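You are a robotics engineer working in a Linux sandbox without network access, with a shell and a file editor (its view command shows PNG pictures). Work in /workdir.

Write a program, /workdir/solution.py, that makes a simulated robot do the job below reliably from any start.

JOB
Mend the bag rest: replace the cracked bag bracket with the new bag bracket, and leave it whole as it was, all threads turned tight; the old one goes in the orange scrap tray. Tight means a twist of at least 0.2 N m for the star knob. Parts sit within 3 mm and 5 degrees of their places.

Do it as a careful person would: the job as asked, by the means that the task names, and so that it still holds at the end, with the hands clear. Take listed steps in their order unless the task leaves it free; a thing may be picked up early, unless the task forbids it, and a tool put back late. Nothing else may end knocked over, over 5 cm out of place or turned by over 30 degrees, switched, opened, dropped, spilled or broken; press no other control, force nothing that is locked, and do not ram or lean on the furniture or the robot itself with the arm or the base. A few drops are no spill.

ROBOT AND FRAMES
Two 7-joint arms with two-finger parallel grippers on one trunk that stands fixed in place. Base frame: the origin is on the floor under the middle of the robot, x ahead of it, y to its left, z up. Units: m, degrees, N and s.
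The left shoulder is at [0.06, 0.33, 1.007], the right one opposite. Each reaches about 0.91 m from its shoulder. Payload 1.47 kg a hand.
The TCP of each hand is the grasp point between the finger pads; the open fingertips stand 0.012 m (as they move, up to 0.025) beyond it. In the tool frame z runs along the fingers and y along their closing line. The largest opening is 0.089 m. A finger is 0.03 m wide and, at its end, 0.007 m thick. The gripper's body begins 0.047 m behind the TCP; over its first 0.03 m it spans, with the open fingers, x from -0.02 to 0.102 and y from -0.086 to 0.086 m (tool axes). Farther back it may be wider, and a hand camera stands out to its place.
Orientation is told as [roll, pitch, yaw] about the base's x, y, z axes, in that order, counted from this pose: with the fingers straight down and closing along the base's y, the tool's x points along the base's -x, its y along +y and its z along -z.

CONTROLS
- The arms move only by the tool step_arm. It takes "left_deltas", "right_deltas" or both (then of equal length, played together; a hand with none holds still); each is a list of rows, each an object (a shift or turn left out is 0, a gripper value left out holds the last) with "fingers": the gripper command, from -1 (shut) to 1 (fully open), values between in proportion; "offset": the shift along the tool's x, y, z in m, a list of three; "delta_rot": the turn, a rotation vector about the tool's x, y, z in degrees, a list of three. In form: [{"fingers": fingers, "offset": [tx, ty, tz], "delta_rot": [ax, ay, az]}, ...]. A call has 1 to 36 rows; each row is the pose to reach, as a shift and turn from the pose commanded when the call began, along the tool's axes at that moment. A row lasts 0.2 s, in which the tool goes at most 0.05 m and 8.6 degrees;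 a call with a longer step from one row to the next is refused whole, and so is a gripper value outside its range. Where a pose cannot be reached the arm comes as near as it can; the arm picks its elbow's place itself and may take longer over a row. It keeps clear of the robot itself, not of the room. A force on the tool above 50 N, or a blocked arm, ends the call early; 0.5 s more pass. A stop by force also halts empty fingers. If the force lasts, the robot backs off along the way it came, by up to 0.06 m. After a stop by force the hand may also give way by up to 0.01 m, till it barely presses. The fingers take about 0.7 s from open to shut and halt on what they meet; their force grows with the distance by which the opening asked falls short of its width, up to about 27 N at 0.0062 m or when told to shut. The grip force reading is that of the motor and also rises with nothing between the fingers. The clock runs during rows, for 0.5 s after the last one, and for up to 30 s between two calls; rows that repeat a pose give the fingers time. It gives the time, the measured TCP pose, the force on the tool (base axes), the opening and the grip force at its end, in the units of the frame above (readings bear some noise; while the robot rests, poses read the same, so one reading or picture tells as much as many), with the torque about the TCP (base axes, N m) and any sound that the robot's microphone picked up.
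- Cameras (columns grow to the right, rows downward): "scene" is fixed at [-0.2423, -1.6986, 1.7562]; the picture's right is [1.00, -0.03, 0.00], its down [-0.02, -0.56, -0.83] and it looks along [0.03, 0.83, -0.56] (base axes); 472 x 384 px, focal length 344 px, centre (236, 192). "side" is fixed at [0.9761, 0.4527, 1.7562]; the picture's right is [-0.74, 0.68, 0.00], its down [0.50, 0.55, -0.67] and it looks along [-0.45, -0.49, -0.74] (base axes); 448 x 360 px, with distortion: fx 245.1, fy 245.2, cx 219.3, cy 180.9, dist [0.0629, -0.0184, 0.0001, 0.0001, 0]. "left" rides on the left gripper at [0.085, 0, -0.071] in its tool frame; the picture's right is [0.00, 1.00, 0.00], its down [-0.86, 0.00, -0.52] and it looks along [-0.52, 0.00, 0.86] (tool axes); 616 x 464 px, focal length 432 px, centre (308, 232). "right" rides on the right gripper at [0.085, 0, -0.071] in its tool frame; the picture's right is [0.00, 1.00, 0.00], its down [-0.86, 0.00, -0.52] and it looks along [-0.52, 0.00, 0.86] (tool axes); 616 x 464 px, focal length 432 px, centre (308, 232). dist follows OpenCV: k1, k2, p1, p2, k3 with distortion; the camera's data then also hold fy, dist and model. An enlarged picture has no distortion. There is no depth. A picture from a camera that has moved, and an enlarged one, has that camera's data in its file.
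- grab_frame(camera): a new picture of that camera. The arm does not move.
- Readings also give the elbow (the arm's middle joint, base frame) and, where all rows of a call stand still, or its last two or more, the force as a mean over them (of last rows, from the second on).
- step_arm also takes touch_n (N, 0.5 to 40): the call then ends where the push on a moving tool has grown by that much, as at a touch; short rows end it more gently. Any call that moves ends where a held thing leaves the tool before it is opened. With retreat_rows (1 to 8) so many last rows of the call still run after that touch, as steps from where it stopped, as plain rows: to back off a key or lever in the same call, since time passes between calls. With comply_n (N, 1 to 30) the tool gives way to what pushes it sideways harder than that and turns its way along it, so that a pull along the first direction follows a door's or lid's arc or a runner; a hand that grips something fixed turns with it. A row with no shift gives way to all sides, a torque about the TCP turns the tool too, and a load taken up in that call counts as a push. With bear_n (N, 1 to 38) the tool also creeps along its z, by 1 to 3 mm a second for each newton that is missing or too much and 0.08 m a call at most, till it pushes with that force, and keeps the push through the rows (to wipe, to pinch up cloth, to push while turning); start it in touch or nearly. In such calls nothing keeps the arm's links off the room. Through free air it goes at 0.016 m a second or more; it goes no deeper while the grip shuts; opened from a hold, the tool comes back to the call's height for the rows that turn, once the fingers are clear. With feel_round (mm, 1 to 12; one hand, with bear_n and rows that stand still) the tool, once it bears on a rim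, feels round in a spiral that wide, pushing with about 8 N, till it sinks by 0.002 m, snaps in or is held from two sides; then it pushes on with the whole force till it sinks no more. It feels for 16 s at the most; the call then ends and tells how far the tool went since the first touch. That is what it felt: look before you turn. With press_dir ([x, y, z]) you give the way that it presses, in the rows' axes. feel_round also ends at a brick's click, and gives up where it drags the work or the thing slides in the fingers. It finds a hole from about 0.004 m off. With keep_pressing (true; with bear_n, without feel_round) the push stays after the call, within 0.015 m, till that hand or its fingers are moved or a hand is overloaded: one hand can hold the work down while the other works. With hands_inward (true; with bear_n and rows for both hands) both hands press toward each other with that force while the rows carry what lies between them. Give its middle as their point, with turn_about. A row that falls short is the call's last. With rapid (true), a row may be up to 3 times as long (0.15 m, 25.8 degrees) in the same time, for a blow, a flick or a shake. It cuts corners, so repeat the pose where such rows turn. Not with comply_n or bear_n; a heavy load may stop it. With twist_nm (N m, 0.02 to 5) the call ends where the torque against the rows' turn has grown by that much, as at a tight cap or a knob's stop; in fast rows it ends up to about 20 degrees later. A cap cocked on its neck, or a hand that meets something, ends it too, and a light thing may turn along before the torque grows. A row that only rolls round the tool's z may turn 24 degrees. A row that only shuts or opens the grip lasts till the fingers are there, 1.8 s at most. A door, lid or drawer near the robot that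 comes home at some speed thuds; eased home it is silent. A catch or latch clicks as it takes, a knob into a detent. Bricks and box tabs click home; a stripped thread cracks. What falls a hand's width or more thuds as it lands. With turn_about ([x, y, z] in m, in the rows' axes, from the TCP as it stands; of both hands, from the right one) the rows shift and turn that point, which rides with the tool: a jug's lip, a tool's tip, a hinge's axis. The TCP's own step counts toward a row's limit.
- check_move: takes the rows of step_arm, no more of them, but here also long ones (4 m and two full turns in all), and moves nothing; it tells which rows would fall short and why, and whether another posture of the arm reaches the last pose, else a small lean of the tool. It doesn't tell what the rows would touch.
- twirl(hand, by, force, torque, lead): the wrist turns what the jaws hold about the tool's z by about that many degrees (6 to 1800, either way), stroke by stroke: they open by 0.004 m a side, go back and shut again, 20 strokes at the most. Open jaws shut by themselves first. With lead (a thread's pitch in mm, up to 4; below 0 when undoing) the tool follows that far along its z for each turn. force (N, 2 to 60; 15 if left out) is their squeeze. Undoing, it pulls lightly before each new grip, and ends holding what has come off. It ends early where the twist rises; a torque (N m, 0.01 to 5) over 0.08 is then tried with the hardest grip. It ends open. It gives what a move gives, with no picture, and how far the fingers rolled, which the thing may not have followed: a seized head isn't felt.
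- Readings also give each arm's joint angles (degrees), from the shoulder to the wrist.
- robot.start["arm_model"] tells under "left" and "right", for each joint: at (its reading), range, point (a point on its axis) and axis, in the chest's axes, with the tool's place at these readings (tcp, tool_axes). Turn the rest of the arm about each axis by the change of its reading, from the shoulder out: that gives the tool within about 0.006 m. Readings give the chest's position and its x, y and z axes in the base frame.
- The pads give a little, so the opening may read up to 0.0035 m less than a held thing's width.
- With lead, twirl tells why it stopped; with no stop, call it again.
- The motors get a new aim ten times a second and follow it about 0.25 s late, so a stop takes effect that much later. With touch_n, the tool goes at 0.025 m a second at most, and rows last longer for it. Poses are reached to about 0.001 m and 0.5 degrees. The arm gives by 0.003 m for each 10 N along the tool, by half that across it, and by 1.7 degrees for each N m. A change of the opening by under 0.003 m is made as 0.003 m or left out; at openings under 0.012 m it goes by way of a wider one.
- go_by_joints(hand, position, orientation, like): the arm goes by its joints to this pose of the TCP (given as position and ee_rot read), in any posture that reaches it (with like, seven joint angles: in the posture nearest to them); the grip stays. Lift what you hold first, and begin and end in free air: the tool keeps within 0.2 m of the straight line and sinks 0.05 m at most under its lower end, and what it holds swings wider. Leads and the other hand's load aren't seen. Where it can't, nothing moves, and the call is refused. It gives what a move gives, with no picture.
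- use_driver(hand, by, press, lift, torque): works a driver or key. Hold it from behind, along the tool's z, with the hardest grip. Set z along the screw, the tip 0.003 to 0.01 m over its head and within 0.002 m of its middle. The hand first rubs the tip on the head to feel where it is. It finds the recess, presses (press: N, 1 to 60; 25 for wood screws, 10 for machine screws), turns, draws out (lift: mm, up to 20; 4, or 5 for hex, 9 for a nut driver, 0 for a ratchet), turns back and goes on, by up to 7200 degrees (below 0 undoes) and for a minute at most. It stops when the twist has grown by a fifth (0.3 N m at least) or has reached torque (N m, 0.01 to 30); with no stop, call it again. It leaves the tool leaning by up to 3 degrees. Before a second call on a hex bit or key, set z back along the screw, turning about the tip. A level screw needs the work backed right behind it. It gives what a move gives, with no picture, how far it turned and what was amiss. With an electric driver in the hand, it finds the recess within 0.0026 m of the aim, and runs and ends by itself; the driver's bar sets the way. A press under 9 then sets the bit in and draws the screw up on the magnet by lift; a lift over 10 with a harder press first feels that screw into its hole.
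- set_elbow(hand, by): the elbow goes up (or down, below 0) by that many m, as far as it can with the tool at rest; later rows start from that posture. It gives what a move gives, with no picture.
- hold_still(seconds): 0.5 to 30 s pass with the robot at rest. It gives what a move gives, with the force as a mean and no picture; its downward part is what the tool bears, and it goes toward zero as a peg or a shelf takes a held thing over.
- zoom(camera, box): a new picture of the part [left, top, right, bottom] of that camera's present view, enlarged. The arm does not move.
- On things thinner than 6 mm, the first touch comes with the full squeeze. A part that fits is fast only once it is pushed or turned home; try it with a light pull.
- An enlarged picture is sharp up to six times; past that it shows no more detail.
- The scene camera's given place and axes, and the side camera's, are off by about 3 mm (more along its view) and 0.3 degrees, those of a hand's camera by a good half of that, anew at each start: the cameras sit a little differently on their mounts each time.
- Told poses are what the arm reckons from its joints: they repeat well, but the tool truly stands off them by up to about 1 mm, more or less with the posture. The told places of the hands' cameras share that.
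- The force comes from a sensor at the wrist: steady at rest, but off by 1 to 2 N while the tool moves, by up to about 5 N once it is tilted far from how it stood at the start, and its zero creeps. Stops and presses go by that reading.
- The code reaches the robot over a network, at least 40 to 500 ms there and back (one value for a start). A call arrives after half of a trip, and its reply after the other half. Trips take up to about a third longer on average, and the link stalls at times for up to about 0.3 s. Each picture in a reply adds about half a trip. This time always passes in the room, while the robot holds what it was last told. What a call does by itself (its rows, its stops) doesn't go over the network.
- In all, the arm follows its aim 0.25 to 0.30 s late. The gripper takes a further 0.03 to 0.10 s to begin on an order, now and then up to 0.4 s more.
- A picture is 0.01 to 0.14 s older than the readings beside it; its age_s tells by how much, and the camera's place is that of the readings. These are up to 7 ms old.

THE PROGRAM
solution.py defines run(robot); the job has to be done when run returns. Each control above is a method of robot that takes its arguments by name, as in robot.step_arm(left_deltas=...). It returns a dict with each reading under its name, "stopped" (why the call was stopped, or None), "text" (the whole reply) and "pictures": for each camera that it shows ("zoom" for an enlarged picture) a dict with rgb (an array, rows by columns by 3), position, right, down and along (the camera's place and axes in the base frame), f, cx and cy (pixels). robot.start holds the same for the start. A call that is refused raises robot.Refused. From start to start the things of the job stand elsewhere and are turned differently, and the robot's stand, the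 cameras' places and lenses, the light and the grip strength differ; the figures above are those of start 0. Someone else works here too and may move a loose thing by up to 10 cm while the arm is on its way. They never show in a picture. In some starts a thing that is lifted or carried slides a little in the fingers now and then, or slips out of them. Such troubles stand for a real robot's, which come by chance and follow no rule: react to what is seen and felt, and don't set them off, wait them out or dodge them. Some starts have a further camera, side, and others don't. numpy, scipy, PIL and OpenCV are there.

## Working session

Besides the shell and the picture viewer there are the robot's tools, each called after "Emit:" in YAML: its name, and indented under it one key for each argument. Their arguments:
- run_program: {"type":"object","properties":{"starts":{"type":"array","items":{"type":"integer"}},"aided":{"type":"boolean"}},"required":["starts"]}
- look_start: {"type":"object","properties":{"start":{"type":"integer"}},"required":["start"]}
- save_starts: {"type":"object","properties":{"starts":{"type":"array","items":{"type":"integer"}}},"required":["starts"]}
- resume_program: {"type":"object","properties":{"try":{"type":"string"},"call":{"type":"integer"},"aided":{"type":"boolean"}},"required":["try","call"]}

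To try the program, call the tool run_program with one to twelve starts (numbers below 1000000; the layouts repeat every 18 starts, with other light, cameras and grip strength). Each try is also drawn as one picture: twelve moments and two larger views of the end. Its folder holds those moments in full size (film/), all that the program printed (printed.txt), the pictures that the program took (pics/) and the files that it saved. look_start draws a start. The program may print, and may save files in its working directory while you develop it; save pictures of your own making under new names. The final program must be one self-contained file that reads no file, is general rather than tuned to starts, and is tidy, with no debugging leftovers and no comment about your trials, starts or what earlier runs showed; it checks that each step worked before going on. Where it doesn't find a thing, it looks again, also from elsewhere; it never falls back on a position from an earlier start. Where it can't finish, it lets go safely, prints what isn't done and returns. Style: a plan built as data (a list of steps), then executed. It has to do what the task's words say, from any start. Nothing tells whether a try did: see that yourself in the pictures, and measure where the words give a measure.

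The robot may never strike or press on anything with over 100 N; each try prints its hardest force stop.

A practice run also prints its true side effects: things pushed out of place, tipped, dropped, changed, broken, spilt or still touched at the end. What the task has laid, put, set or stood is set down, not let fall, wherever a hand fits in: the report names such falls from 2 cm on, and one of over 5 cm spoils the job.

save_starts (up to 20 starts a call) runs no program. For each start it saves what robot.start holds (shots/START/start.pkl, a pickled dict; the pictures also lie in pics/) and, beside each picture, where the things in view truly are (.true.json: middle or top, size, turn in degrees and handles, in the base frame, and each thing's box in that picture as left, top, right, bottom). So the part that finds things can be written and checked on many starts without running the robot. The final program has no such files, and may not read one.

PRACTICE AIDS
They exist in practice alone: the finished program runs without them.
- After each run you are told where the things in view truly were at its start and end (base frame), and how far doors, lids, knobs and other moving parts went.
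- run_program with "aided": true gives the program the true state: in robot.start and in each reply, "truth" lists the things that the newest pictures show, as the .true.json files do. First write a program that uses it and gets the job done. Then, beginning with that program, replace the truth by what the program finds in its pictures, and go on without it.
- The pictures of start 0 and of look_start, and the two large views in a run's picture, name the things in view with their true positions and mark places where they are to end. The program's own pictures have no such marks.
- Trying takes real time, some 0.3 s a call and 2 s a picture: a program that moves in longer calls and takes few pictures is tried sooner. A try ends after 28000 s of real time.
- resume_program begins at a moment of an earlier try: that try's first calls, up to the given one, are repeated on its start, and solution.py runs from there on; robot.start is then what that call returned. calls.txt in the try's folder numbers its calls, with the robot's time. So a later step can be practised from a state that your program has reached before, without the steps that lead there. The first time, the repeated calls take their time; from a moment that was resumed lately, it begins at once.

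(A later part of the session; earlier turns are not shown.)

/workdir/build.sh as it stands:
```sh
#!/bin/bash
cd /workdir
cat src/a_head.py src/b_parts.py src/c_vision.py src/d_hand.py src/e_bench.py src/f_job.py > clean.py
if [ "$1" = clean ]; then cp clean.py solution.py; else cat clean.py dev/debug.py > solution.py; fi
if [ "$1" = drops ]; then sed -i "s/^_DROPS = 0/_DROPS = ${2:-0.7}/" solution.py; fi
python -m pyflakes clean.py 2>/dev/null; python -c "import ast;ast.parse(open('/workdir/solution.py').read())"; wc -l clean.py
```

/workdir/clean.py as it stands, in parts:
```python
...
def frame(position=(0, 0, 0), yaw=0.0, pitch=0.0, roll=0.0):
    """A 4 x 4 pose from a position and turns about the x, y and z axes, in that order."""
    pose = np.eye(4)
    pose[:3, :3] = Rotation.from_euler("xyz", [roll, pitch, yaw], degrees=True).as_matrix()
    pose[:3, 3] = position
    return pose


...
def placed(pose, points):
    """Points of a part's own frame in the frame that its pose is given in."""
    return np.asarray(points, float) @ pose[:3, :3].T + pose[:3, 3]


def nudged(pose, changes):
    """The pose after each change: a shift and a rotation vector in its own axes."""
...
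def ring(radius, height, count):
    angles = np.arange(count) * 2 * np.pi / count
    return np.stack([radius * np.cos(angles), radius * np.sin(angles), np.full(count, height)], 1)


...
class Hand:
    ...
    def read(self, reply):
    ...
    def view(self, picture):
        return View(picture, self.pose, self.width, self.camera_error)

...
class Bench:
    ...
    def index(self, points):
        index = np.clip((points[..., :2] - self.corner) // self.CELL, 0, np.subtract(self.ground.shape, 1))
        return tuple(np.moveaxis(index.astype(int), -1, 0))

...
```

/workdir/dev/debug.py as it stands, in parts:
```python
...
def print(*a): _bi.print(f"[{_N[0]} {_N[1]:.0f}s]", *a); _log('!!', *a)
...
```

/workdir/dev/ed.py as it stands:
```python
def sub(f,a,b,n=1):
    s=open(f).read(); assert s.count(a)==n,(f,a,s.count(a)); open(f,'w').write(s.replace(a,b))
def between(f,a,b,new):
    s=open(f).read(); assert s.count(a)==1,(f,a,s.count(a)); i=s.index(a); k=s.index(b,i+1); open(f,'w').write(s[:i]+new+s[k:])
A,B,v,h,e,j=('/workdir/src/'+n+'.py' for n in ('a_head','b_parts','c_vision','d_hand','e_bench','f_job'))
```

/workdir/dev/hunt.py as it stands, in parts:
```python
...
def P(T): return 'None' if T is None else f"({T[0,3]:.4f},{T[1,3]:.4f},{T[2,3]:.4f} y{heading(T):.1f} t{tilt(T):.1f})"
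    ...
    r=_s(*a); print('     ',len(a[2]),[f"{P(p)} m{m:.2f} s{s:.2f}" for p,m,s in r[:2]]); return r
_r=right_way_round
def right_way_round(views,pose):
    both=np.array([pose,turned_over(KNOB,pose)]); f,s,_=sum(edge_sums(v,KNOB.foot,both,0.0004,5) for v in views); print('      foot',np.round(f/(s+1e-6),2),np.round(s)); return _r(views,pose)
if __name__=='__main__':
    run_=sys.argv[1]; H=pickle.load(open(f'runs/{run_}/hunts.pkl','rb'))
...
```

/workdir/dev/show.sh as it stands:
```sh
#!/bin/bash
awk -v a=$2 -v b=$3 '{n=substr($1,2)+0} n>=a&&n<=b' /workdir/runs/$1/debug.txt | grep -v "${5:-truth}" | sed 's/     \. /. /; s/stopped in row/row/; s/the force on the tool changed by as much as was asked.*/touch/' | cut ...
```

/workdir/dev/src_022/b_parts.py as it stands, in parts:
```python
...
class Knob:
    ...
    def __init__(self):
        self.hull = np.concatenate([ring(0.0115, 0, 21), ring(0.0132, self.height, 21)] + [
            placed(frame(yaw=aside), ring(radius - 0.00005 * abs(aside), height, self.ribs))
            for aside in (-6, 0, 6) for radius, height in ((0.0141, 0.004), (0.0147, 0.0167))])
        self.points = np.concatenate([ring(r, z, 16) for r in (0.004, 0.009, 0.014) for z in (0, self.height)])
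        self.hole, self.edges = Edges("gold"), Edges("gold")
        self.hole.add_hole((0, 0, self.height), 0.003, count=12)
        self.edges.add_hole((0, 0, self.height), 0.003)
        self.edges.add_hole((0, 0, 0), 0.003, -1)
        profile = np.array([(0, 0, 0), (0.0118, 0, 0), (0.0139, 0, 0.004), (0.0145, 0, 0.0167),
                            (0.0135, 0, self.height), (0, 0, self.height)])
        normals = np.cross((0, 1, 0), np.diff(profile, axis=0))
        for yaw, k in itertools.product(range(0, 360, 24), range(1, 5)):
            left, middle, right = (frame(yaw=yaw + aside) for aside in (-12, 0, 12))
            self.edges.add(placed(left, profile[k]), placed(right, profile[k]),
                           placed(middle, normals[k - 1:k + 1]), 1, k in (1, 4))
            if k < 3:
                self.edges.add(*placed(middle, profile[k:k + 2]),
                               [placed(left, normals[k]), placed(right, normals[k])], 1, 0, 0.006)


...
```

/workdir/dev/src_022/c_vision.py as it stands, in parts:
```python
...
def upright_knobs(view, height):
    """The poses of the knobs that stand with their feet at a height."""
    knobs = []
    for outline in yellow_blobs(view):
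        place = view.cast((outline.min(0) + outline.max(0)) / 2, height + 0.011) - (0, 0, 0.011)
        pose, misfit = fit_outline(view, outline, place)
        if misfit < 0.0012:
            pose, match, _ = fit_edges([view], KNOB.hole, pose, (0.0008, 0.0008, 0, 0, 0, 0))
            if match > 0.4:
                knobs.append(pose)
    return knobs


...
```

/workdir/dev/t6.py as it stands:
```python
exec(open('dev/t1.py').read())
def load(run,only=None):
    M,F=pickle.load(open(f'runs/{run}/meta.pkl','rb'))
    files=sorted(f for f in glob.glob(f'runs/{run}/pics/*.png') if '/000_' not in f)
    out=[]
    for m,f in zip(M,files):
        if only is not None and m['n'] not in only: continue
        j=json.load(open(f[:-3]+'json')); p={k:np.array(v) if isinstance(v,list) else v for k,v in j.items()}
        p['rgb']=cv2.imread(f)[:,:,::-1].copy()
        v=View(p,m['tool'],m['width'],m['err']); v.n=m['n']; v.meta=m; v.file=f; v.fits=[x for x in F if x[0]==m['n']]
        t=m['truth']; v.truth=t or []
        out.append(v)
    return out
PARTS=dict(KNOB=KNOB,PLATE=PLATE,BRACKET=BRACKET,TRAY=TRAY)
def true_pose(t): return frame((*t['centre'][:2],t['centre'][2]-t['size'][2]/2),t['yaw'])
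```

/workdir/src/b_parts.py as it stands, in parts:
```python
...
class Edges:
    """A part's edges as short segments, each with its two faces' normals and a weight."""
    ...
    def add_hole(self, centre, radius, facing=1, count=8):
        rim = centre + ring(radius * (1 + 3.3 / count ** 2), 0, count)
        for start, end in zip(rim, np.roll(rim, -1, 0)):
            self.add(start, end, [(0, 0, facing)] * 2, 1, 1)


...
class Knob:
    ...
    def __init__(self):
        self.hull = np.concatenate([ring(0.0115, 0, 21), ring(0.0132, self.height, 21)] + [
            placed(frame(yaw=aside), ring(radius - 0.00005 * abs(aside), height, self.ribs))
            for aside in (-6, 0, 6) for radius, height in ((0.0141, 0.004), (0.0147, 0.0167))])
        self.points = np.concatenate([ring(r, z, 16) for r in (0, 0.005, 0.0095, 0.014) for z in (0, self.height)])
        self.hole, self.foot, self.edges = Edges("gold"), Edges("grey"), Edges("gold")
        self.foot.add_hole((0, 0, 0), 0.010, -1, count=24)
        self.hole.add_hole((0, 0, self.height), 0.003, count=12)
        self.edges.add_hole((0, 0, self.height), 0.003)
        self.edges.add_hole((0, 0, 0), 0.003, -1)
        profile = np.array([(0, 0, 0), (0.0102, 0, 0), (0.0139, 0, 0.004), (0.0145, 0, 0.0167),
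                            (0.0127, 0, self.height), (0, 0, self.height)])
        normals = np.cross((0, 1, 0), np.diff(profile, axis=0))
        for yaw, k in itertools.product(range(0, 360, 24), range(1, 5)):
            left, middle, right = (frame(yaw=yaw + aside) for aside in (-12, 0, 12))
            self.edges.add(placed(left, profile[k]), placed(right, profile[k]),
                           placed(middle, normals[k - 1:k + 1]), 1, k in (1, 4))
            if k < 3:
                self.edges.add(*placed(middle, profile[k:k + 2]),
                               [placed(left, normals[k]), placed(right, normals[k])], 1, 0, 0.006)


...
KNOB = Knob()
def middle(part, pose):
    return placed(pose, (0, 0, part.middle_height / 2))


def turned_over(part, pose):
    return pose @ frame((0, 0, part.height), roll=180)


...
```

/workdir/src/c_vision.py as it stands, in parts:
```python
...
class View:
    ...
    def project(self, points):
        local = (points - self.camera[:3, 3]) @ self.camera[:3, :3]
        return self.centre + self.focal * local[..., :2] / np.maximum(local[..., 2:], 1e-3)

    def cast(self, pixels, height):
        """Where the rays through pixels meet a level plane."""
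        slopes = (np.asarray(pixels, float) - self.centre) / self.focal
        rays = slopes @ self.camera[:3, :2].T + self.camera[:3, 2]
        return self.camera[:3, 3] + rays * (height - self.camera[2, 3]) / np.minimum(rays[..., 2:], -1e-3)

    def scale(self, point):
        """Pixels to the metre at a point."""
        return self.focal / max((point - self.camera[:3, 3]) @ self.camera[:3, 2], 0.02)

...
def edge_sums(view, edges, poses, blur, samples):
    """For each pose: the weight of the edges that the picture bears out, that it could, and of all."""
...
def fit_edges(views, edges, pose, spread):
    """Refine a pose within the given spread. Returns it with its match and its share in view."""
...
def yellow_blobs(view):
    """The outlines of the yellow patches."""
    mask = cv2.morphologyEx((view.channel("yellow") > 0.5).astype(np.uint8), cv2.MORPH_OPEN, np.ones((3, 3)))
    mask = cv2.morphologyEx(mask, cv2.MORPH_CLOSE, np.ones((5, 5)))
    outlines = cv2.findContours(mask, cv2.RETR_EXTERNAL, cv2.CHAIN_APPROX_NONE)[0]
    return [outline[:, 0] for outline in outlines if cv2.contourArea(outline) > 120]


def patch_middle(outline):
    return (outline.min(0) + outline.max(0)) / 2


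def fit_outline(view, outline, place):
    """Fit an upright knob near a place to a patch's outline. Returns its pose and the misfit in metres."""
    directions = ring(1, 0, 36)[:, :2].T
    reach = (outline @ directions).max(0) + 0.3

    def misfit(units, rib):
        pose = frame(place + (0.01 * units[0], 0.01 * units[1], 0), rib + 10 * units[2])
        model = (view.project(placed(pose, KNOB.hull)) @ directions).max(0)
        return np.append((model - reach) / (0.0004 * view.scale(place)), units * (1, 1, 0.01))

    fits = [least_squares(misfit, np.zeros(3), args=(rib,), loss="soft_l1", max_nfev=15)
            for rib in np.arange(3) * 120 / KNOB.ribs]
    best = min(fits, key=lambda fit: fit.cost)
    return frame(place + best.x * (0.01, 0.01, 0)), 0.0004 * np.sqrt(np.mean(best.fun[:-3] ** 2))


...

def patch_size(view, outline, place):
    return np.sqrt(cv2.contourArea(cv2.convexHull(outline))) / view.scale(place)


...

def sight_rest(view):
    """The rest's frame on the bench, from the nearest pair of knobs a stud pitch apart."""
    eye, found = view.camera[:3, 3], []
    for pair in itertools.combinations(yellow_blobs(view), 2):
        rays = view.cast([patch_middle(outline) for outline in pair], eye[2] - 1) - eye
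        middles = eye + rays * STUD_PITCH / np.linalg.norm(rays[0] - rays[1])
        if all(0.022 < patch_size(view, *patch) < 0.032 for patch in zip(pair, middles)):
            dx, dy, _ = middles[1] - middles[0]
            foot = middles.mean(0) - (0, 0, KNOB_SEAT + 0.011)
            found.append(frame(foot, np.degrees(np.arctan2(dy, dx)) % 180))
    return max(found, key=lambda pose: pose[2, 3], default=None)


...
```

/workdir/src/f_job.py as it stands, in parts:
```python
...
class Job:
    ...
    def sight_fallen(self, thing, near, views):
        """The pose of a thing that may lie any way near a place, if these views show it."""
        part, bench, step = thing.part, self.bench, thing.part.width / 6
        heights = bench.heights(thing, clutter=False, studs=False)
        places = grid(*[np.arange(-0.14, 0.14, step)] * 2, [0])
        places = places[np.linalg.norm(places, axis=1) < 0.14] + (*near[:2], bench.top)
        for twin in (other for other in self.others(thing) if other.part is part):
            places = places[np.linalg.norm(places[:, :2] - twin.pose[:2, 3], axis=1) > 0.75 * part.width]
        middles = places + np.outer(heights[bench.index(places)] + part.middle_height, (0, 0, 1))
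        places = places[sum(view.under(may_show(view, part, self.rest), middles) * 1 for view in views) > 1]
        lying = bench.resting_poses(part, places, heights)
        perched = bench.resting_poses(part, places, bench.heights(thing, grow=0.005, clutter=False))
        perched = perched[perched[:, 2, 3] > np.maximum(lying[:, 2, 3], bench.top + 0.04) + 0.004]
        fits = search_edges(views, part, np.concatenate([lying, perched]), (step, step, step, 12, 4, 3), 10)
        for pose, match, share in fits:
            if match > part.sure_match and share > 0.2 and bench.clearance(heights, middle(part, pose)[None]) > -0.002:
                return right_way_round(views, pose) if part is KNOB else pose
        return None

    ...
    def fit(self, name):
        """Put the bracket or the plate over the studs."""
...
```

```bash
cd /workdir && grep -E "sight_fallen|choose_grip|carry|lower|!!" runs/023_start36/debug.txt | cut -c1-150 | head -60; grep truth runs/023_start36/debug.txt | grep -o "knob(0.[56][^)]*)" | grep -v "0.680,0.059" | uniq
```

```text
[15 165s]  < sight_fallen first knob _ _ -> (0.5344,-0.0011,0.7567 y-0.6 t174.7)
[15 165s]  < choose_grip first knob bench -> (left (-0.0034,-0.0128,-0.0140 y-105.0 t30.0))
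[22 185s]  < carry left bench -> (0.5756,0.0213,0.7537 y-46.3 t95.0)
[24 189s]  < lower left (0.5756,0.0213,0.7537 y-46.3 t95.0) -> 0.0000
[38 218s]  < sight_fallen first knob _ _ -> (0.5811,0.0373,0.7522 y131.8 t88.3)
[38 218s]  < choose_grip first knob bench -> (left (-0.0119,0.0205,0.0090 y-60.0 t90.0))
[46 244s]  < carry left bench -> (0.5794,0.0321,0.7462 y4.7 t34.9)
[48 248s]  < lower left (0.5794,0.0321,0.7462 y4.7 t34.9) -> 0.0023
[61 275s]  < sight_fallen first knob _ _ -> (0.5794,0.0310,0.7563 y144.3 t176.0)
[61 275s]  < choose_grip first knob bench -> (left (-0.0035,0.0132,-0.0146 y105.0 t30.0))
[69 302s]  < carry left bench -> (0.5796,0.0363,0.7538 y16.8 t95.3)
[71 306s]  < lower left (0.5796,0.0363,0.7538 y16.8 t95.3) -> 0.0003
[83 330s]  < sight_fallen first knob _ _ -> (0.5862,0.0212,0.7543 y18.9 t94.4)
[83 330s]  < choose_grip first knob bench -> (left (-0.0000,-0.0251,0.0157 y90.0 t105.0))
[89 349s]  < carry left bench -> (0.5804,0.0250,0.7431 y-30.0 t20.1)
[91 353s]  < lower left (0.5804,0.0250,0.7431 y-30.0 t20.1) -> 0.0000
[104 381s]  < sight_fallen first knob _ _ -> (0.5768,0.0272,0.7562 y143.9 t176.4)
[104 381s]  < choose_grip first knob bench -> (left (-0.0067,-0.0116,-0.0143 y-120.0 t30.0))
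[113 403s]  < carry left bench -> (0.5775,0.0198,0.7537 y-32.3 t95.1)
[115 407s]  < lower left (0.5775,0.0198,0.7537 y-32.3 t95.1) -> 0.0003
[128 434s]  < sight_fallen first knob _ _ -> (0.5845,0.0325,0.7510 y147.0 t88.1)
[128 434s] !! Trouble (unscrew the first knob): the first knob does not stand on the bench
[130 441s]  < choose_grip first knob bench -> (left (-0.0118,0.0205,0.0090 y-60.0 t90.0))
[137 461s]  < carry left bench -> (0.5794,0.0321,0.7463 y4.7 t35.0)
[139 466s]  < lower left (0.5794,0.0321,0.7463 y4.7 t35.0) -> 0.0004
[152 492s]  < sight_fallen first knob _ _ -> (0.5769,0.0340,0.7561 y-0.2 t170.8)
[152 492s]  < choose_grip first knob bench -> (left (-0.0000,-0.0130,-0.0136 y-90.0 t30.0))
[158 511s]  < carry left bench -> (0.5774,0.0199,0.7538 y-30.3 t94.8)
[160 515s]  < lower left (0.5774,0.0199,0.7538 y-30.3 t94.8) -> 0.0015
[173 542s]  < sight_fallen first knob _ _ -> (0.5838,0.0324,0.7523 y147.1 t88.6)
[173 542s]  < choose_grip first knob bench -> (left (0.0000,0.0238,0.0090 y-90.0 t90.0))
[185 571s]  < carry left bench -> (0.5794,0.0321,0.7463 y30.0 t35.1)
[187 575s]  < lower left (0.5794,0.0321,0.7463 y30.0 t35.1) -> 0.0009
[200 601s]  < sight_fallen first knob _ _ -> (0.5767,0.0324,0.7563 y27.0 t170.4)
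[200 601s]  < choose_grip first knob bench -> (left (0.0065,-0.0113,-0.0136 y-60.0 t30.0))
[208 621s]  < carry left bench -> (0.5775,0.0198,0.7537 y-26.4 t95.1)
[210 625s]  < lower left (0.5775,0.0198,0.7537 y-26.4 t95.1) -> 0.0014
[223 652s]  < sight_fallen first knob _ _ -> (0.5808,0.0341,0.7513 y144.3 t88.2)
[223 652s]  < choose_grip first knob bench -> (left (0.0119,0.0206,0.0090 y-120.0 t90.0))
[230 676s]  < carry left bench -> (0.5794,0.0321,0.7463 y55.3 t35.0)
[232 681s]  < lower left (0.5794,0.0321,0.7463 y55.3 t35.0) -> 0.0000
[245 708s]  < sight_fallen first knob _ _ -> (0.5757,0.0351,0.7557 y48.5 t169.8)
[245 708s] !! Trouble (unscrew the first knob): the first knob does not stand on the bench
[247 715s]  < choose_grip first knob bench -> (left (-0.0066,0.0114,-0.0139 y120.0 t30.0))
[256 736s]  < carry left bench -> (0.5774,0.0354,0.7537 y33.1 t95.0)
[258 739s]  < lower left (0.5774,0.0354,0.7537 y33.1 t95.0) -> 0.0010
[271 766s]  < sight_fallen first knob _ _ -> (0.5751,0.0395,0.7509 y21.2 t87.0)
[271 766s]  < choose_grip first knob bench -> (left (-0.0120,0.0208,0.0090 y-60.0 t90.0))
[279 789s]  < carry left bench -> (0.5794,0.0321,0.7462 y4.7 t34.9)
[281 794s]  < lower left (0.5794,0.0321,0.7462 y4.7 t34.9) -> -0.0011
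[294 820s]  < sight_fallen first knob _ _ -> (0.5730,0.0384,0.7393 y168.6 t0.1)
[294 820s] !! Done: the new bracket is fitted, both knobs are tight and the cracked bracket is in the tray.
[296 834s] !! cpu 67
knob(0.535,-0.001,0.749 y-99 t180)
knob(0.575,0.031,0.753 y-43 t90)
knob(0.580,0.031,0.749 y10 t180)
knob(0.584,0.030,0.753 y20 t90)
knob(0.577,0.027,0.749 y5 t180)
knob(0.580,0.025,0.752 y-32 t90)
knob(0.578,0.035,0.749 y45 t180)
knob(0.580,0.024,0.753 y-31 t90)
knob(0.577,0.033,0.749 y80 t180)
knob(0.576,0.027,0.752 y146 t90)
knob(0.577,0.035,0.749 y136 t180)
knob(0.579,0.031,0.753 y-158 t90)
knob(0.574,0.038,0.740 y-84 t0)
```

```bash
cd /workdir && export OMP_NUM_THREADS=1;  timeout 200 python -u dev/hunt.py 023_start36 1 3 5 7 9 11| cut -c1-150;  timeout 100 python - <<'E'
exec(open('dev/t6.py').read())
H=pickle.load(open('runs/023_start36/hunts.pkl','rb'))
rows=[]
for k in (1,3,11):
    V=load('023_start36',H[k]['ns']); r=[]; p=H[k]['found']
    for v in V:
        u,w=v.project(middle(KNOB,p)).round().astype(int)
        im=np.pad(v.raw,((40,40),(40,40),(0,0)))[w:w+80,u:u+80]
        im=cv2.resize((255*(im/255.)**0.7).astype(np.uint8),None,fx=4,fy=4,interpolation=cv2.INTER_CUBIC)
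        for pts,c in ((ring(0.01,0,16),(255,0,0)),(ring(0.0127,0.018,16),(0,0,255))):
            for q in v.project(placed(p,pts)): cv2.circle(im,tuple(((q-(u-40,w-40)+0.5)*4).astype(int).tolist()),1,c,-1)
        r.append(im)
    rows.append(np.hstack(r))
cv2.imwrite('/tmp/m.png',np.vstack(rows)[:,:,::-1])
E
```

```text
      1246 ['(0.5693,0.0256,0.7544 y139.3 t103.5) m0.51 s1.00', '(0.5830,0.0377,0.7527 y128.6 t82.5) m0.50 s1.00']
1 38 first knob None was (0.5811,0.0373,0.7522 y131.8 t88.3) truth [([0.68, 0.059, 0.815], -90, 0), ([0.575, 0.031, 0.753], -43, 90)] 4s way 
      2309 ['(0.5813,0.0386,0.7527 y19.4 t89.0) m0.57 s1.00', '(0.5871,0.0201,0.7539 y14.7 t101.7) m0.54 s1.00']
      foot [0.24 0.33] [72. 24.]
3 83 first knob (0.5873,0.0216,0.7530 y19.4 t91.0) was (0.5862,0.0212,0.7543 y18.9 t94.4) truth [([0.68, 0.059, 0.815], -90, 0), ([0.584, 0.03, 0.753]
      1278 ['(0.5870,0.0339,0.7581 y132.5 t116.2) m0.59 s1.00', '(0.5800,0.0291,0.7380 y22.2 t9.2) m0.56 s1.00']
      foot [0.06 0.  ] [72.  0.]
5 128 first knob (0.5760,0.0221,0.7502 y132.5 t63.8) was (0.5845,0.0325,0.7510 y147.0 t88.1) truth [([0.68, 0.059, 0.815], -90, 0), ([0.58, 0.025, 0.7
      1343 ['(0.5831,0.0365,0.7564 y157.0 t115.5) m0.55 s1.00', '(0.5883,0.0340,0.7561 y128.8 t115.6) m0.54 s1.00']
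7 173 first knob None was (0.5838,0.0324,0.7523 y147.1 t88.6) truth [([0.68, 0.059, 0.815], -90, 0), ([0.58, 0.024, 0.753], -31, 90)] 4s way 
      1310 ['(0.5843,0.0376,0.7530 y126.7 t114.2) m0.60 s1.00', '(0.5803,0.0397,0.7529 y158.6 t115.2) m0.56 s1.00']
      foot [0.13 0.  ] [72.  0.]
9 223 first knob (0.5723,0.0263,0.7456 y126.7 t65.8) was (0.5808,0.0341,0.7513 y144.3 t88.2) truth [([0.68, 0.059, 0.815], -90, 0), ([0.576, 0.027, 0.
      1541 ['(0.5756,0.0399,0.7516 y20.9 t88.6) m0.57 s1.00', '(0.5757,0.0398,0.7516 y20.7 t88.7) m0.57 s1.00']
      foot [0.23 0.37] [72. 24.]
11 271 first knob (0.5820,0.0230,0.7520 y20.9 t91.4) was (0.5751,0.0395,0.7509 y21.2 t87.0) truth [([0.68, 0.059, 0.815], -90, 0), ([0.579, 0.031, 0.7
```

View /tmp/m.png

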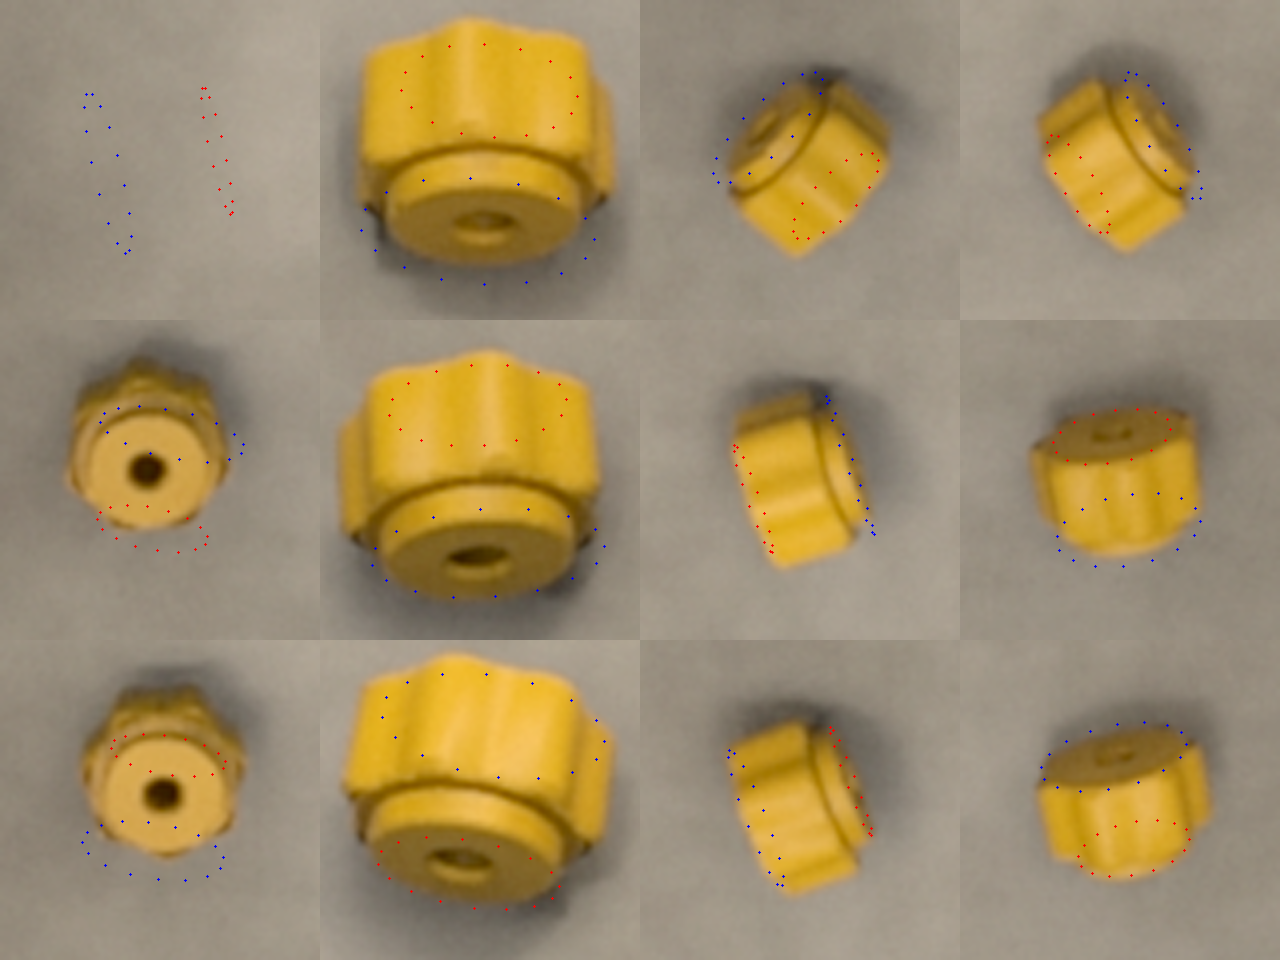

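```bash
cd /workdir && python - <<'E'
exec(open('dev/ed.py').read())
sub('dev/t6.py',"    out=[]\n","    out=[]; files=files[len(files)-len(M):]\n")
sub(B,'''        self.hole, self.foot, self.edges = Edges("gold"), Edges("grey"), Edges("gold")
        self.foot.add_hole((0, 0, 0), 0.010, -1, count=24)
''','''        self.hole, self.edges = Edges("gold"), Edges("gold")
''')
sub(B,"ring(0.0115, 0, 21)","ring(0.0102, 0, 21)")
between(v,'def fit_outline(view','def patch_size(','''def fit_outlines(patches, pose, spread):
    """Fit a knob to the outlines of its patches, given as (view, outline). Returns its pose and the misfit."""
    directions = ring(1, 0, 36)[:, :2].T

    def misfit(units):
        points = placed(nudged(pose, units * spread)[0], KNOB.hull)
        misses = [((view.project(points) @ directions).max(0) - (outline @ directions).max(0) - 0.3)
                  / (0.0004 * view.scale(pose[:3, 3])) for view, outline in patches]
        return np.append(misses, units * (1, 1, 1, 1, 1, 0.01))

    fits = [least_squares(misfit, (0, 0, 0, 0, 0, rib / spread[5]), loss="soft_l1", max_nfev=15)
            for rib in np.arange(3) * 120 / KNOB.ribs]
    best = min(fits, key=lambda fit: fit.cost)
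    return nudged(pose, best.x * spread)[0], 0.0004 * np.mean(abs(best.fun[:-6]))


def upright_knobs(view, height):
    """The poses of the knobs that stand with their feet at a height."""
    knobs = []
    for outline in yellow_blobs(view):
        place = view.cast(patch_middle(outline), height + 0.011) - (0, 0, 0.011)
        pose, misfit = fit_outlines([(view, outline)], frame(place), (0.01, 0.01, 0, 0, 0, 10))
        if misfit < 0.001:
            pose, match, _ = fit_edges([view], KNOB.hole, frame(pose[:3, 3]), (0.0008, 0.0008, 0, 0, 0, 0))
            if match > 0.4:
                knobs.append(pose)
    return knobs


def right_way_round(views, pose):
    """A knob's pose or the one turned over, whichever has its narrow foot where the outlines show it."""
    patches = [(view, outline) for view in views for outline in yellow_blobs(view)
               if cv2.pointPolygonTest(outline, view.project(middle(KNOB, pose)), False) > 0
               and view.clear[outline[:, 1], outline[:, 0]].all()]
    fits = [fit_outlines(patches, start, (0.002, 0.002, 0.002, 10, 10, 10))
            for start in (pose, turned_over(KNOB, pose)) if patches]
    return min(fits, key=lambda fit: fit[1], default=[pose])[0]


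''')
between('dev/hunt.py','_r=right_way_round','if __name__','''_f=fit_outlines
def fit_outlines(p,*a):
    r=_f(p,*a); print('        outl',len(p),P(r[0]),f"{r[1]*1e3:.2f}", np.round(r[0][:3,2],2)); return r
''')
E
./build.sh;  export OMP_NUM_THREADS=1;  timeout 250 python -u dev/hunt.py 023_start36 0 1 2 3 5 7 9 11 12| cut -c1-190;  timeout 100 python -u dev/hunt.py 022_start36 0 | cut -c1-190; timeout 100 python -u dev/hunt.py 022_start40 0| cut -c1-190
```

```text
1521 clean.py
      1597 ['(0.5355,0.0002,0.7388 y-0.6 t5.3) m0.75 s0.99', '(0.5346,-0.0007,0.7577 y-0.7 t179.0) m0.73 s0.98']
        outl 3 (0.5347,-0.0020,0.7363 y18.6 t7.3) 0.36 [-0.02  0.13  0.99]
        outl 3 (0.5344,0.0014,0.7581 y-32.6 t168.6) 0.38 [ 0.01 -0.2  -0.98]
0 15 first knob (0.5347,-0.0020,0.7363 y18.6 t7.3) was (0.5344,-0.0011,0.7567 y-0.6 t174.7) truth [([0.68, 0.059, 0.815], -90, 0), ([0.535, -0.001, 0.749], -99, 180)] 4s way [0.03 0.   0.  ]
      1120 ['(0.5677,0.0253,0.7527 y131.8 t91.7) m0.68 s1.00', '(0.5692,0.0237,0.7521 y142.0 t93.4) m0.67 s1.00']
        outl 4 (0.5681,0.0246,0.7529 y134.6 t91.2) 0.43 [ 0.7   0.71 -0.02]
        outl 4 (0.5824,0.0387,0.7523 y134.1 t88.0) 0.73 [-0.72 -0.69  0.03]
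1 38 first knob (0.5681,0.0246,0.7529 y134.6 t91.2) was (0.5811,0.0373,0.7522 y131.8 t88.3) truth [([0.68, 0.059, 0.815], -90, 0), ([0.575, 0.031, 0.753], -43, 90)] 5s way [0. 0. 0.]
      1367 ['(0.5783,0.0316,0.7384 y144.3 t4.0) m0.75 s1.00', '(0.5754,0.0343,0.7386 y47.7 t18.2) m0.74 s1.00']
        outl 4 (0.5783,0.0318,0.7357 y176.4 t3.5) 0.43 [ 0.05 -0.03  1.  ]
        outl 4 (0.5792,0.0302,0.7581 y126.0 t173.4) 0.47 [-0.04  0.11 -0.99]
2 61 first knob (0.5783,0.0318,0.7357 y176.4 t3.5) was (0.5794,0.0310,0.7563 y144.3 t176.0) truth [([0.68, 0.059, 0.815], -90, 0), ([0.58, 0.031, 0.749], 10, 180)] 4s way [0. 0. 0.]
      1283 ['(0.5803,0.0381,0.7529 y18.9 t85.6) m0.71 s1.00', '(0.5805,0.0389,0.7539 y14.6 t88.2) m0.71 s1.00']
        outl 4 (0.5803,0.0384,0.7528 y19.2 t89.4) 0.38 [ 0.33 -0.94  0.01]
        outl 4 (0.5869,0.0195,0.7529 y20.1 t89.6) 0.72 [-0.33  0.94  0.01]
3 83 first knob (0.5803,0.0384,0.7528 y19.2 t89.4) was (0.5862,0.0212,0.7543 y18.9 t94.4) truth [([0.68, 0.059, 0.815], -90, 0), ([0.584, 0.03, 0.753], 20, 90)] 4s way [0. 0. 0.]
      1150 ['(0.5747,0.0174,0.7516 y147.0 t91.9) m0.67 s1.00', '(0.5856,0.0344,0.7510 y146.0 t82.5) m0.65 s1.00']
        outl 4 (0.5744,0.0175,0.7526 y147.7 t92.3) 0.45 [ 0.53  0.84 -0.04]
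        outl 4 (0.5851,0.0345,0.7523 y147.6 t88.6) 0.77 [-0.54 -0.84  0.02]
5 128 first knob (0.5744,0.0175,0.7526 y147.7 t92.3) was (0.5845,0.0325,0.7510 y147.0 t88.1) truth [([0.68, 0.059, 0.815], -90, 0), ([0.58, 0.025, 0.752], -32, 90)] 4s way [0. 0. 0.]
      1119 ['(0.5740,0.0173,0.7528 y147.1 t91.4) m0.67 s1.00', '(0.5741,0.0172,0.7527 y147.1 t91.7) m0.67 s1.00']
        outl 4 (0.5747,0.0167,0.7530 y148.4 t91.6) 0.42 [ 0.52  0.86 -0.03]
        outl 4 (0.5847,0.0341,0.7529 y151.1 t90.0) 0.77 [-0.48 -0.88 -0.  ]
7 173 first knob (0.5747,0.0167,0.7530 y148.4 t91.6) was (0.5838,0.0324,0.7523 y147.1 t88.6) truth [([0.68, 0.059, 0.815], -90, 0), ([0.58, 0.024, 0.753], -31, 90)] 5s way [0. 0. 0.]
      1150 ['(0.5703,0.0195,0.7518 y144.3 t91.8) m0.68 s1.00', '(0.5812,0.0363,0.7509 y149.4 t82.5) m0.66 s1.00']
        outl 4 (0.5702,0.0194,0.7523 y144.8 t91.5) 0.40 [ 0.57  0.82 -0.03]
        outl 4 (0.5816,0.0358,0.7521 y144.2 t87.9) 0.72 [-0.59 -0.81  0.04]
9 223 first knob (0.5702,0.0194,0.7523 y144.8 t91.5) was (0.5808,0.0341,0.7513 y144.3 t88.2) truth [([0.68, 0.059, 0.815], -90, 0), ([0.576, 0.027, 0.752], 146, 90)] 4s way [0. 0. 0.]
      1170 ['(0.5751,0.0395,0.7509 y21.2 t87.0) m0.71 s1.00', '(0.5751,0.0395,0.7508 y21.4 t87.0) m0.71 s1.00']
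        outl 4 (0.5749,0.0395,0.7527 y21.4 t89.1) 0.40 [ 0.36 -0.93  0.01]
        outl 4 (0.5822,0.0208,0.7531 y20.6 t92.1) 0.71 [-0.37  0.93 -0.04]
11 271 first knob (0.5749,0.0395,0.7527 y21.4 t89.1) was (0.5751,0.0395,0.7509 y21.2 t87.0) truth [([0.68, 0.059, 0.815], -90, 0), ([0.579, 0.031, 0.753], -158, 90)] 4s way [0. 0. 0.]
      1394 ['(0.5730,0.0384,0.7393 y168.6 t0.1) m0.78 s1.00', '(0.5728,0.0413,0.7398 y-0.1 t10.5) m0.77 s1.00']
        outl 4 (0.5737,0.0376,0.7397 y161.2 t6.3) 0.36 [-0.08  0.08  0.99]
        outl 4 (0.5728,0.0386,0.7619 y160.7 t178.6) 0.41 [ 0.01 -0.02 -1.  ]
12 294 first knob (0.5737,0.0376,0.7397 y161.2 t6.3) was (0.5730,0.0384,0.7393 y168.6 t0.1) truth [([0.68, 0.059, 0.815], -90, 0), ([0.574, 0.038, 0.749], -84, 0)] 5s way [0. 0. 0.]
      1670 ['(0.5366,0.0003,0.7386 y119.9 t9.2) m0.75 s0.99', '(0.5345,-0.0007,0.7576 y119.3 t179.1) m0.73 s0.98']
        outl 3 (0.5339,0.0005,0.7360 y168.5 t7.3) 0.39 [ 0.04 -0.12  0.99]
        outl 3 (0.5332,-0.0013,0.7579 y121.2 t173.3) 0.41 [ 0.11  0.04 -0.99]
0 68 first knob (0.5339,0.0005,0.7360 y168.5 t7.3) was (0.5343,-0.0011,0.7378 y119.5 t1.5) truth [([0.68, 0.059, 0.815], -90, 0), ([0.535, -0.001, 0.749], -99, 180)] 4s way [0.03 0.   0.  ]
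      3062 ['(0.6793,-0.0417,0.8107 y119.5 t2.1) m0.76 s1.00', '(0.6793,-0.0417,0.8109 y143.6 t2.1) m0.76 s1.00']
        outl 4 (0.6790,-0.0422,0.8109 y119.5 t0.9) 0.38 [-0.01  0.01  1.  ]
        outl 4 (0.6784,-0.0419,0.8329 y67.8 t177.2) 0.44 [ 0.03 -0.03 -1.  ]
0 91 second knob (0.6790,-0.0422,0.8109 y119.5 t0.9) was (0.6792,-0.0414,0.8106 y120.4 t3.0) truth [([0.68, -0.041, 0.821], -73, 0), ([0.622, -0.225, 0.749], -163, 0)] 4s way [0. 0. 0.]
```

```bash
cd /workdir && python - <<'E'
exec(open('dev/ed.py').read())
old=open('dev/src_022/c_vision.py').read()
i=old.index('def fit_outline(view'); k=old.index('def sight_rest(')
keep=old[i:k].replace("view.cast((outline.min(0) + outline.max(0)) / 2, height + 0.011)","view.cast(patch_middle(outline), height + 0.011)")
between(v,'def fit_outlines(','def patch_size(',keep+'''def right_way_up(views, pose):
    """A knob on end or that knob turned over, as the pictures show its narrow foot or not."""
    both = np.array([pose, turned_over(KNOB, pose)])
    found, seen, _ = sum(edge_sums(view, KNOB.foot, both, 0.0004, 5) for view in views)
    return both[np.argmax(found - 0.2 * seen)]


''')
sub(B,'''        self.hole, self.edges = Edges("gold"), Edges("gold")
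''','''        self.hole, self.foot, self.edges = Edges("gold"), Edges("grey"), Edges("gold")
        self.foot.add_hole((0, 0, 0), 0.010, -1, count=24)
''')
sub(B,"ring(0.0102, 0, 21)","ring(0.0115, 0, 21)")
sub(j,"return right_way_round(views, pose) if part is KNOB else pose","return right_way_up(views, pose) if part is KNOB and abs(pose[2, 2]) > 0.7 else pose")
between('dev/hunt.py','_f=fit_outlines','if __name__','''_r=right_way_up
def right_way_up(views,pose):
    both=np.array([pose,turned_over(KNOB,pose)]); f,s,_=sum(edge_sums(v,KNOB.foot,both,0.0004,5) for v in views); print('      foot',np.round(f/(s+1e-6),2),np.round(s)); return _r(views,pose)
''')
E
./build.sh;  export OMP_NUM_THREADS=1;  timeout 250 python -u dev/hunt.py 023_start36 0 2 4 6 8 10 12| grep -v "\['" | cut -c1-100; python dev/resume.py 022_start40 7 7 7; grep -n "^27[3-8] " runs/022_start40/calls.txt
```

```text
1519 clean.py
      foot [0.   0.45] [ 0. 96.]
0 15 first knob (0.5344,-0.0011,0.7567 y-0.6 t174.7) was (0.5344,-0.0011,0.7567 y-0.6 t174.7) truth 
      foot [0.   0.45] [ 0. 96.]
2 61 first knob (0.5794,0.0310,0.7563 y144.3 t176.0) was (0.5794,0.0310,0.7563 y144.3 t176.0) truth 
      foot [0.   0.47] [ 0. 96.]
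4 104 first knob (0.5768,0.0272,0.7562 y143.9 t176.4) was (0.5768,0.0272,0.7562 y143.9 t176.4) truth
      foot [0.   0.41] [ 0. 96.]
6 152 first knob (0.5769,0.0340,0.7561 y-0.2 t170.8) was (0.5769,0.0340,0.7561 y-0.2 t170.8) truth [
      foot [0.   0.42] [ 0. 96.]
8 200 first knob (0.5767,0.0324,0.7563 y27.0 t170.4) was (0.5767,0.0324,0.7563 y27.0 t170.4) truth [
      foot [0.  0.4] [ 0. 96.]
10 245 first knob (0.5757,0.0351,0.7557 y48.5 t169.8) was (0.5757,0.0351,0.7557 y48.5 t169.8) truth 
      foot [0.   0.04] [ 0. 96.]
12 294 first knob (0.5730,0.0384,0.7393 y168.6 t0.1) was (0.5730,0.0384,0.7393 y168.6 t0.1) truth [(
1519 clean.py
273:273 801.8 s step_arm
274:274 803.1 s hold_still
275:275 804.4 s hold_still
276:276 805.6 s step_arm
277:277 808.3 s step_arm
278:278 812.4 s step_arm
```

Emit:
resume_program:
  try: "022_start40"
  call: 273
  aided: true

```text
start 40: the program ran to its end; ended at 1050 s after 67 calls; force stops 0; side effects: none; picture: runs/024_start40/film.png
truly, at the start (base frame, m): new bag bracket middle [0.577, -0.07, 0.765], turned 100.0 degrees; clamp plate middle [0.68, -0.075, 0.802], turned -90.0 degrees; star knob middle [0.68, -0.041, 0.815], turned -90.0 degrees; star knob middle [0.68, -0.109, 0.815], turned -90.0 degrees; cracked bag bracket middle [0.68, -0.075, 0.807], turned -90.0 degrees; scrap top [0.662, 0.114, 0.744], turned 5.0 degrees; green plug middle [0.547, -0.454, 0.746], turned 0.0 degrees; yellow plug middle [0.596, -0.46, 0.746], turned 180.0 degrees; red plug middle [0.635, -0.439, 0.746], turned 0.0 degrees
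truly, at the end (base frame, m): new bag bracket middle [0.681, -0.074, 0.807], turned -90.0 degrees; clamp plate middle [0.68, -0.075, 0.802], turned -90.0 degrees; star knob middle [0.732, -0.254, 0.749], turned -149.0 degrees; star knob middle [0.622, -0.225, 0.749], turned -163.0 degrees; cracked bag bracket middle [0.663, 0.114, 0.769], turned -175.0 degrees; reducing bush middle [0.57, 0.375, 0.749], turned -90.0 degrees; green plug middle [0.547, -0.454, 0.746], turned 0.0 degrees; paper blotter middle [0.585, 0.46, 0.758], turned -90.0 degrees; green grinding wheel middle [0.65, 0.285, 0.78], turned -90.0 degrees; yellow plug middle [0.596, -0.46, 0.746], turned 180.0 degrees; brass hand nut middle [0.645, 0.388, 0.748], turned -90.0 degrees; blotter rest middle [0.585, 0.505, 0.751], turned -90.0 degrees; round wooden prop middle [0.65, 0.285, 0.755], turned -90.0 degrees; red plug middle [0.635, -0.439, 0.746], turned 0.0 degrees; paper blotter middle [0.585, 0.55, 0.758], turned -90.0 degrees; blue plug middle [0.679, -0.434, 0.746], turned 0.0 degrees
[21 876s] Trouble (put the clamp plate back): the fingers met something on their way round the clamp plate
[66 1044s] Done: the new bracket is fitted, both knobs are tight and the cracked bracket is in the tray.
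[67 1050s] cpu 95
```

```bash
cd /workdir && dev/show.sh 024_start40 32 66 190 'hold\|search\|step 18' | sed 's/new(.*plate/plate/; s/knob.*//' | uniq -f3 | head -60
```

```text
[33 901s]    truth plate(0.615,-0.089,0.744 y-89 t180) 
[33 901s]  < sight_fallen clamp plate _ _ -> (0.6139,-0.0896,0.7391 y91.0 t1.8)
[34 934s] . r step 25  [0.4871, -0.26, 1.0136] [0.1, 0.1, -141.1] F [0.3, -0.4, -0.1] Tz 0.01 w 0.0889 g 0 j 43,-10,-32,119,-6,70,-25  
[35 939s] . r step 17  [0.4196, -0.3499, 1.0503] [-0.2, 0.2, -33.2] F [0.2, -0.6, -0.1] Tz 0.01 w 0.0889 g 0 j 54,-35,-44,124,-24,83,-127  
[36 940s] . l set_ 0 {'hand': 'left', 'by': 0.3} [0.4203, 0.3503, 1.0499] [-0.1, 0.1, 33.1] F [1.1, -0.6, 0.8] Tz 0.0 w 0.0889 g 0 j 28,-26,-25,126,-11,78,-140  left hand out of reach, appro
[37 947s] . l step 27  [0.6133, -0.0898, 0.7923] [-0.1, 0.1, 78.5] F [1.2, -1.3, 0.8] Tz 0.0 w 0.0 g 23 j 42,58,-10,58,9,64,-68  
[38 951s] . l step 13 {'touch_n': 3} [0.6134, -0.0902, 0.7724] [-0.1, 0.1, 78.5] F [1.2, -0.9, 0.6] Tz 0.01 w 0.0 g 22 j 42,60,-9,58,9,62,-68 STOP row 13 (left hand): touch
[39 953s] . l step 8 {'bear_n': 6} [0.5873, -0.0829, 0.7722] [-0.6, 0.2, 78.5] F [3.2, -1.3, 6.6] Tz -0.01 w 0.0 g 22 j 44,53,-9,72,9,56,-68  
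[40 954s] . l step 2  [0.5853, -0.0822, 0.798] [-0.2, 0.1, 78.5] F [1.4, -1.1, 0.2] Tz 0.0 w 0.0 g 23 j 44,50,-9,71,8,59,-68  
[41 960s] . l step 26  [0.4215, 0.3497, 1.051] [0.1, -0.1, 33.2] F [0.9, -1.2, 0.6] Tz 0.0 w 0.0 g 23 j 27,-25,-24,125,-10,78,-140  
[42 962s] . r set_ 0 {'hand': 'right', 'by': 0.3} [0.4197, -0.3496, 1.0501] [-0.2, 0.2, -33.2] F [0.1, -0.4, -0.1] Tz 0.01 w 0.0889 g 0 j 19,-24,-18,126,-7,78,-143  right hand out of reach, 
[43 966s] . r step 17  [0.5745, -0.0855, 0.9571] [0.2, 0.2, -6.7] F [0.0, -0.6, 0.0] Tz 0.01 w 0.0889 g 0 j 30,20,-6,93,2,67,-150  
[44 966s]    truth plate(0.587,-0.081,0.744 y-89 t180) 
[50 981s]  < sight_fallen clamp plate _ _ -> (0.5858,-0.0817,0.7393 y91.0 t1.2)
[50 981s]  < drag_clear clamp plate -> None
[50 981s]  < choose_grip clamp plate studs -> (right (0.0000,0.0000,0.0281 y-0.0 t180.0))
[51 1013s] . r set_ 0 {'hand': 'right', 'by': 0.3} [0.5901, -0.1219, 0.9578] [-0.1, 0.1, 53.4] F [0.0, -0.7, 0.2] Tz 0.01 w 0.0889 g 0 j 34,20,-14,93,5,68,145  right hand out of reach, appro
[52 1020s] . r step 26  [0.5862, -0.0916, 0.8625] [0.2, -0.3, -138.0] F [0.1, -0.4, 0.2] Tz 0.0 w 0.0439 g 0 j 15,27,11,99,-6,55,-13  
[53 1022s] . r step 9  [0.5858, -0.0817, 0.835] [-0.1, -0.1, -88.8] F [0.1, -0.5, 0.2] Tz 0.01 w 0.0439 g 0 j 9,31,19,99,-12,52,-58  
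[54 1022s]    truth plate(0.587,-0.081,0.744 y-89 t180) 
[54 1022s]    fit PLATE (0.5858,-0.0832,0.7383 y90.9 t0.0) m0.73 s1.00 d [-1.4  0.1  0. ] [ 0.   0.  -0.1]
[54 1022s]  < sight clamp plate _ -> (0.5858,-0.0832,0.7383 y90.9 t0.0)
[55 1027s] . r step 15 {'touch_n': 4} [0.586, -0.0828, 0.7765] [-0.1, -0.1, -88.8] F [0.2, -0.5, 0.1] Tz 0.0 w 0.0439 g 0 j 10,37,18,100,-15,45,-56  
[56 1028s] . r step 3 {'touch_n': 4} [0.5858, -0.0829, 0.766] [-0.1, -0.1, -89.3] F [0.2, -0.5, 0.2] Tz 0.0 w 0.0439 g 0 j 10,38,17,100,-15,44,-56  
[57 1030s] . r step 1  [0.5858, -0.0828, 0.7663] [0.0, -0.1, -89.3] F [-0.1, -0.6, 0.6] Tz -0.01 w 0.0239 g 28 j 10,38,17,101,-15,44,-56  
[58 1031s] . r step 3 {'touch_n': 12} [0.5853, -0.0829, 0.7813] [-0.1, -0.1, -89.3] F [0.0, -0.5, -0.5] Tz 0.0 w 0.0239 g 28 j 10,36,18,101,-15,46,-56  
[58 1031s]  < pick_up clamp plate studs -> right
[59 1034s] . r step 10  [0.6794, -0.0757, 0.8548] [-0.1, 0.0, -90.3] F [0.2, -0.5, -0.6] Tz 0.0 w 0.0239 g 28 j 12,48,17,67,-14,67,-61  
[59 1034s]  < carry right studs -> (0.6789,-0.0760,0.7963 y89.9 t0.0)
[60 1034s]    truth plate(0.679,-0.074,0.832 y-90 t180) 
[60 1034s]    fit PLATE (0.6782,-0.0757,0.8257 y89.4 t0.6) m0.71 s0.78 d [ 0.3  1.2 -1.1] [-0.   0.7 -0.5]
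[60 1034s]    fit PLATE (0.6784,-0.0766,0.8244 y89.3 t1.6) m0.71 s0.79 d [-0.6  1.  -2.4] [ 0.   1.7 -0.6]
[60 1034s]  < check_grip right -> True
[61 1036s] . r step 1  [0.6796, -0.0762, 0.8502] [0.0, 0.8, -89.8] F [-0.1, -0.5, -0.2] Tz 0.0 w 0.0239 g 28 j 11,48,17,68,-13,66,-62  
[62 1040s] . r step 19 {'touch_n': 3} [0.6805, -0.0766, 0.8249] [0.0, 0.6, -89.9] F [-0.1, -0.6, 0.5] Tz -0.02 w 0.0239 g 28 j 11,50,17,69,-14,63,-61 STOP row 16 (right hand): touch
[63 1042s]  < lower right (0.6789,-0.0760,0.7963 y89.9 t0.0) -> -0.0005
[63 1042s]  < slip_on right -> None
[64 1043s] . r step 1  [0.68, -0.0773, 0.825] [0.0, 0.6, -89.8] F [0.2, -0.4, 0.1] Tz 0.0 w 0.0351 g 0 j 11,50,17,69,-14,63,-61  
[65 1044s] . r step 5  [0.6796, -0.0773, 0.8996] [0.0, 0.7, -89.8] F [0.1, -0.7, -0.2] Tz -0.01 w 0.0351 g 0 j 12,46,18,64,-13,72,-62  
[66 1044s]    truth plate(0.680,-0.075,0.802 y-90 t180) 
[66 1044s]    fit PLATE (0.6788,-0.0764,0.7963 y90.4 t0.0) m0.66 s1.00 d [-0.4  0.1  0. ] [0.  0.  0.5]
[66 1044s]  < leave right (0.6789,-0.0760,0.7963 y89.9 t0.0) -> None
[66 1044s] !! Done: the new bracket is fitted, both 
[66 1044s] == clear the hands
```

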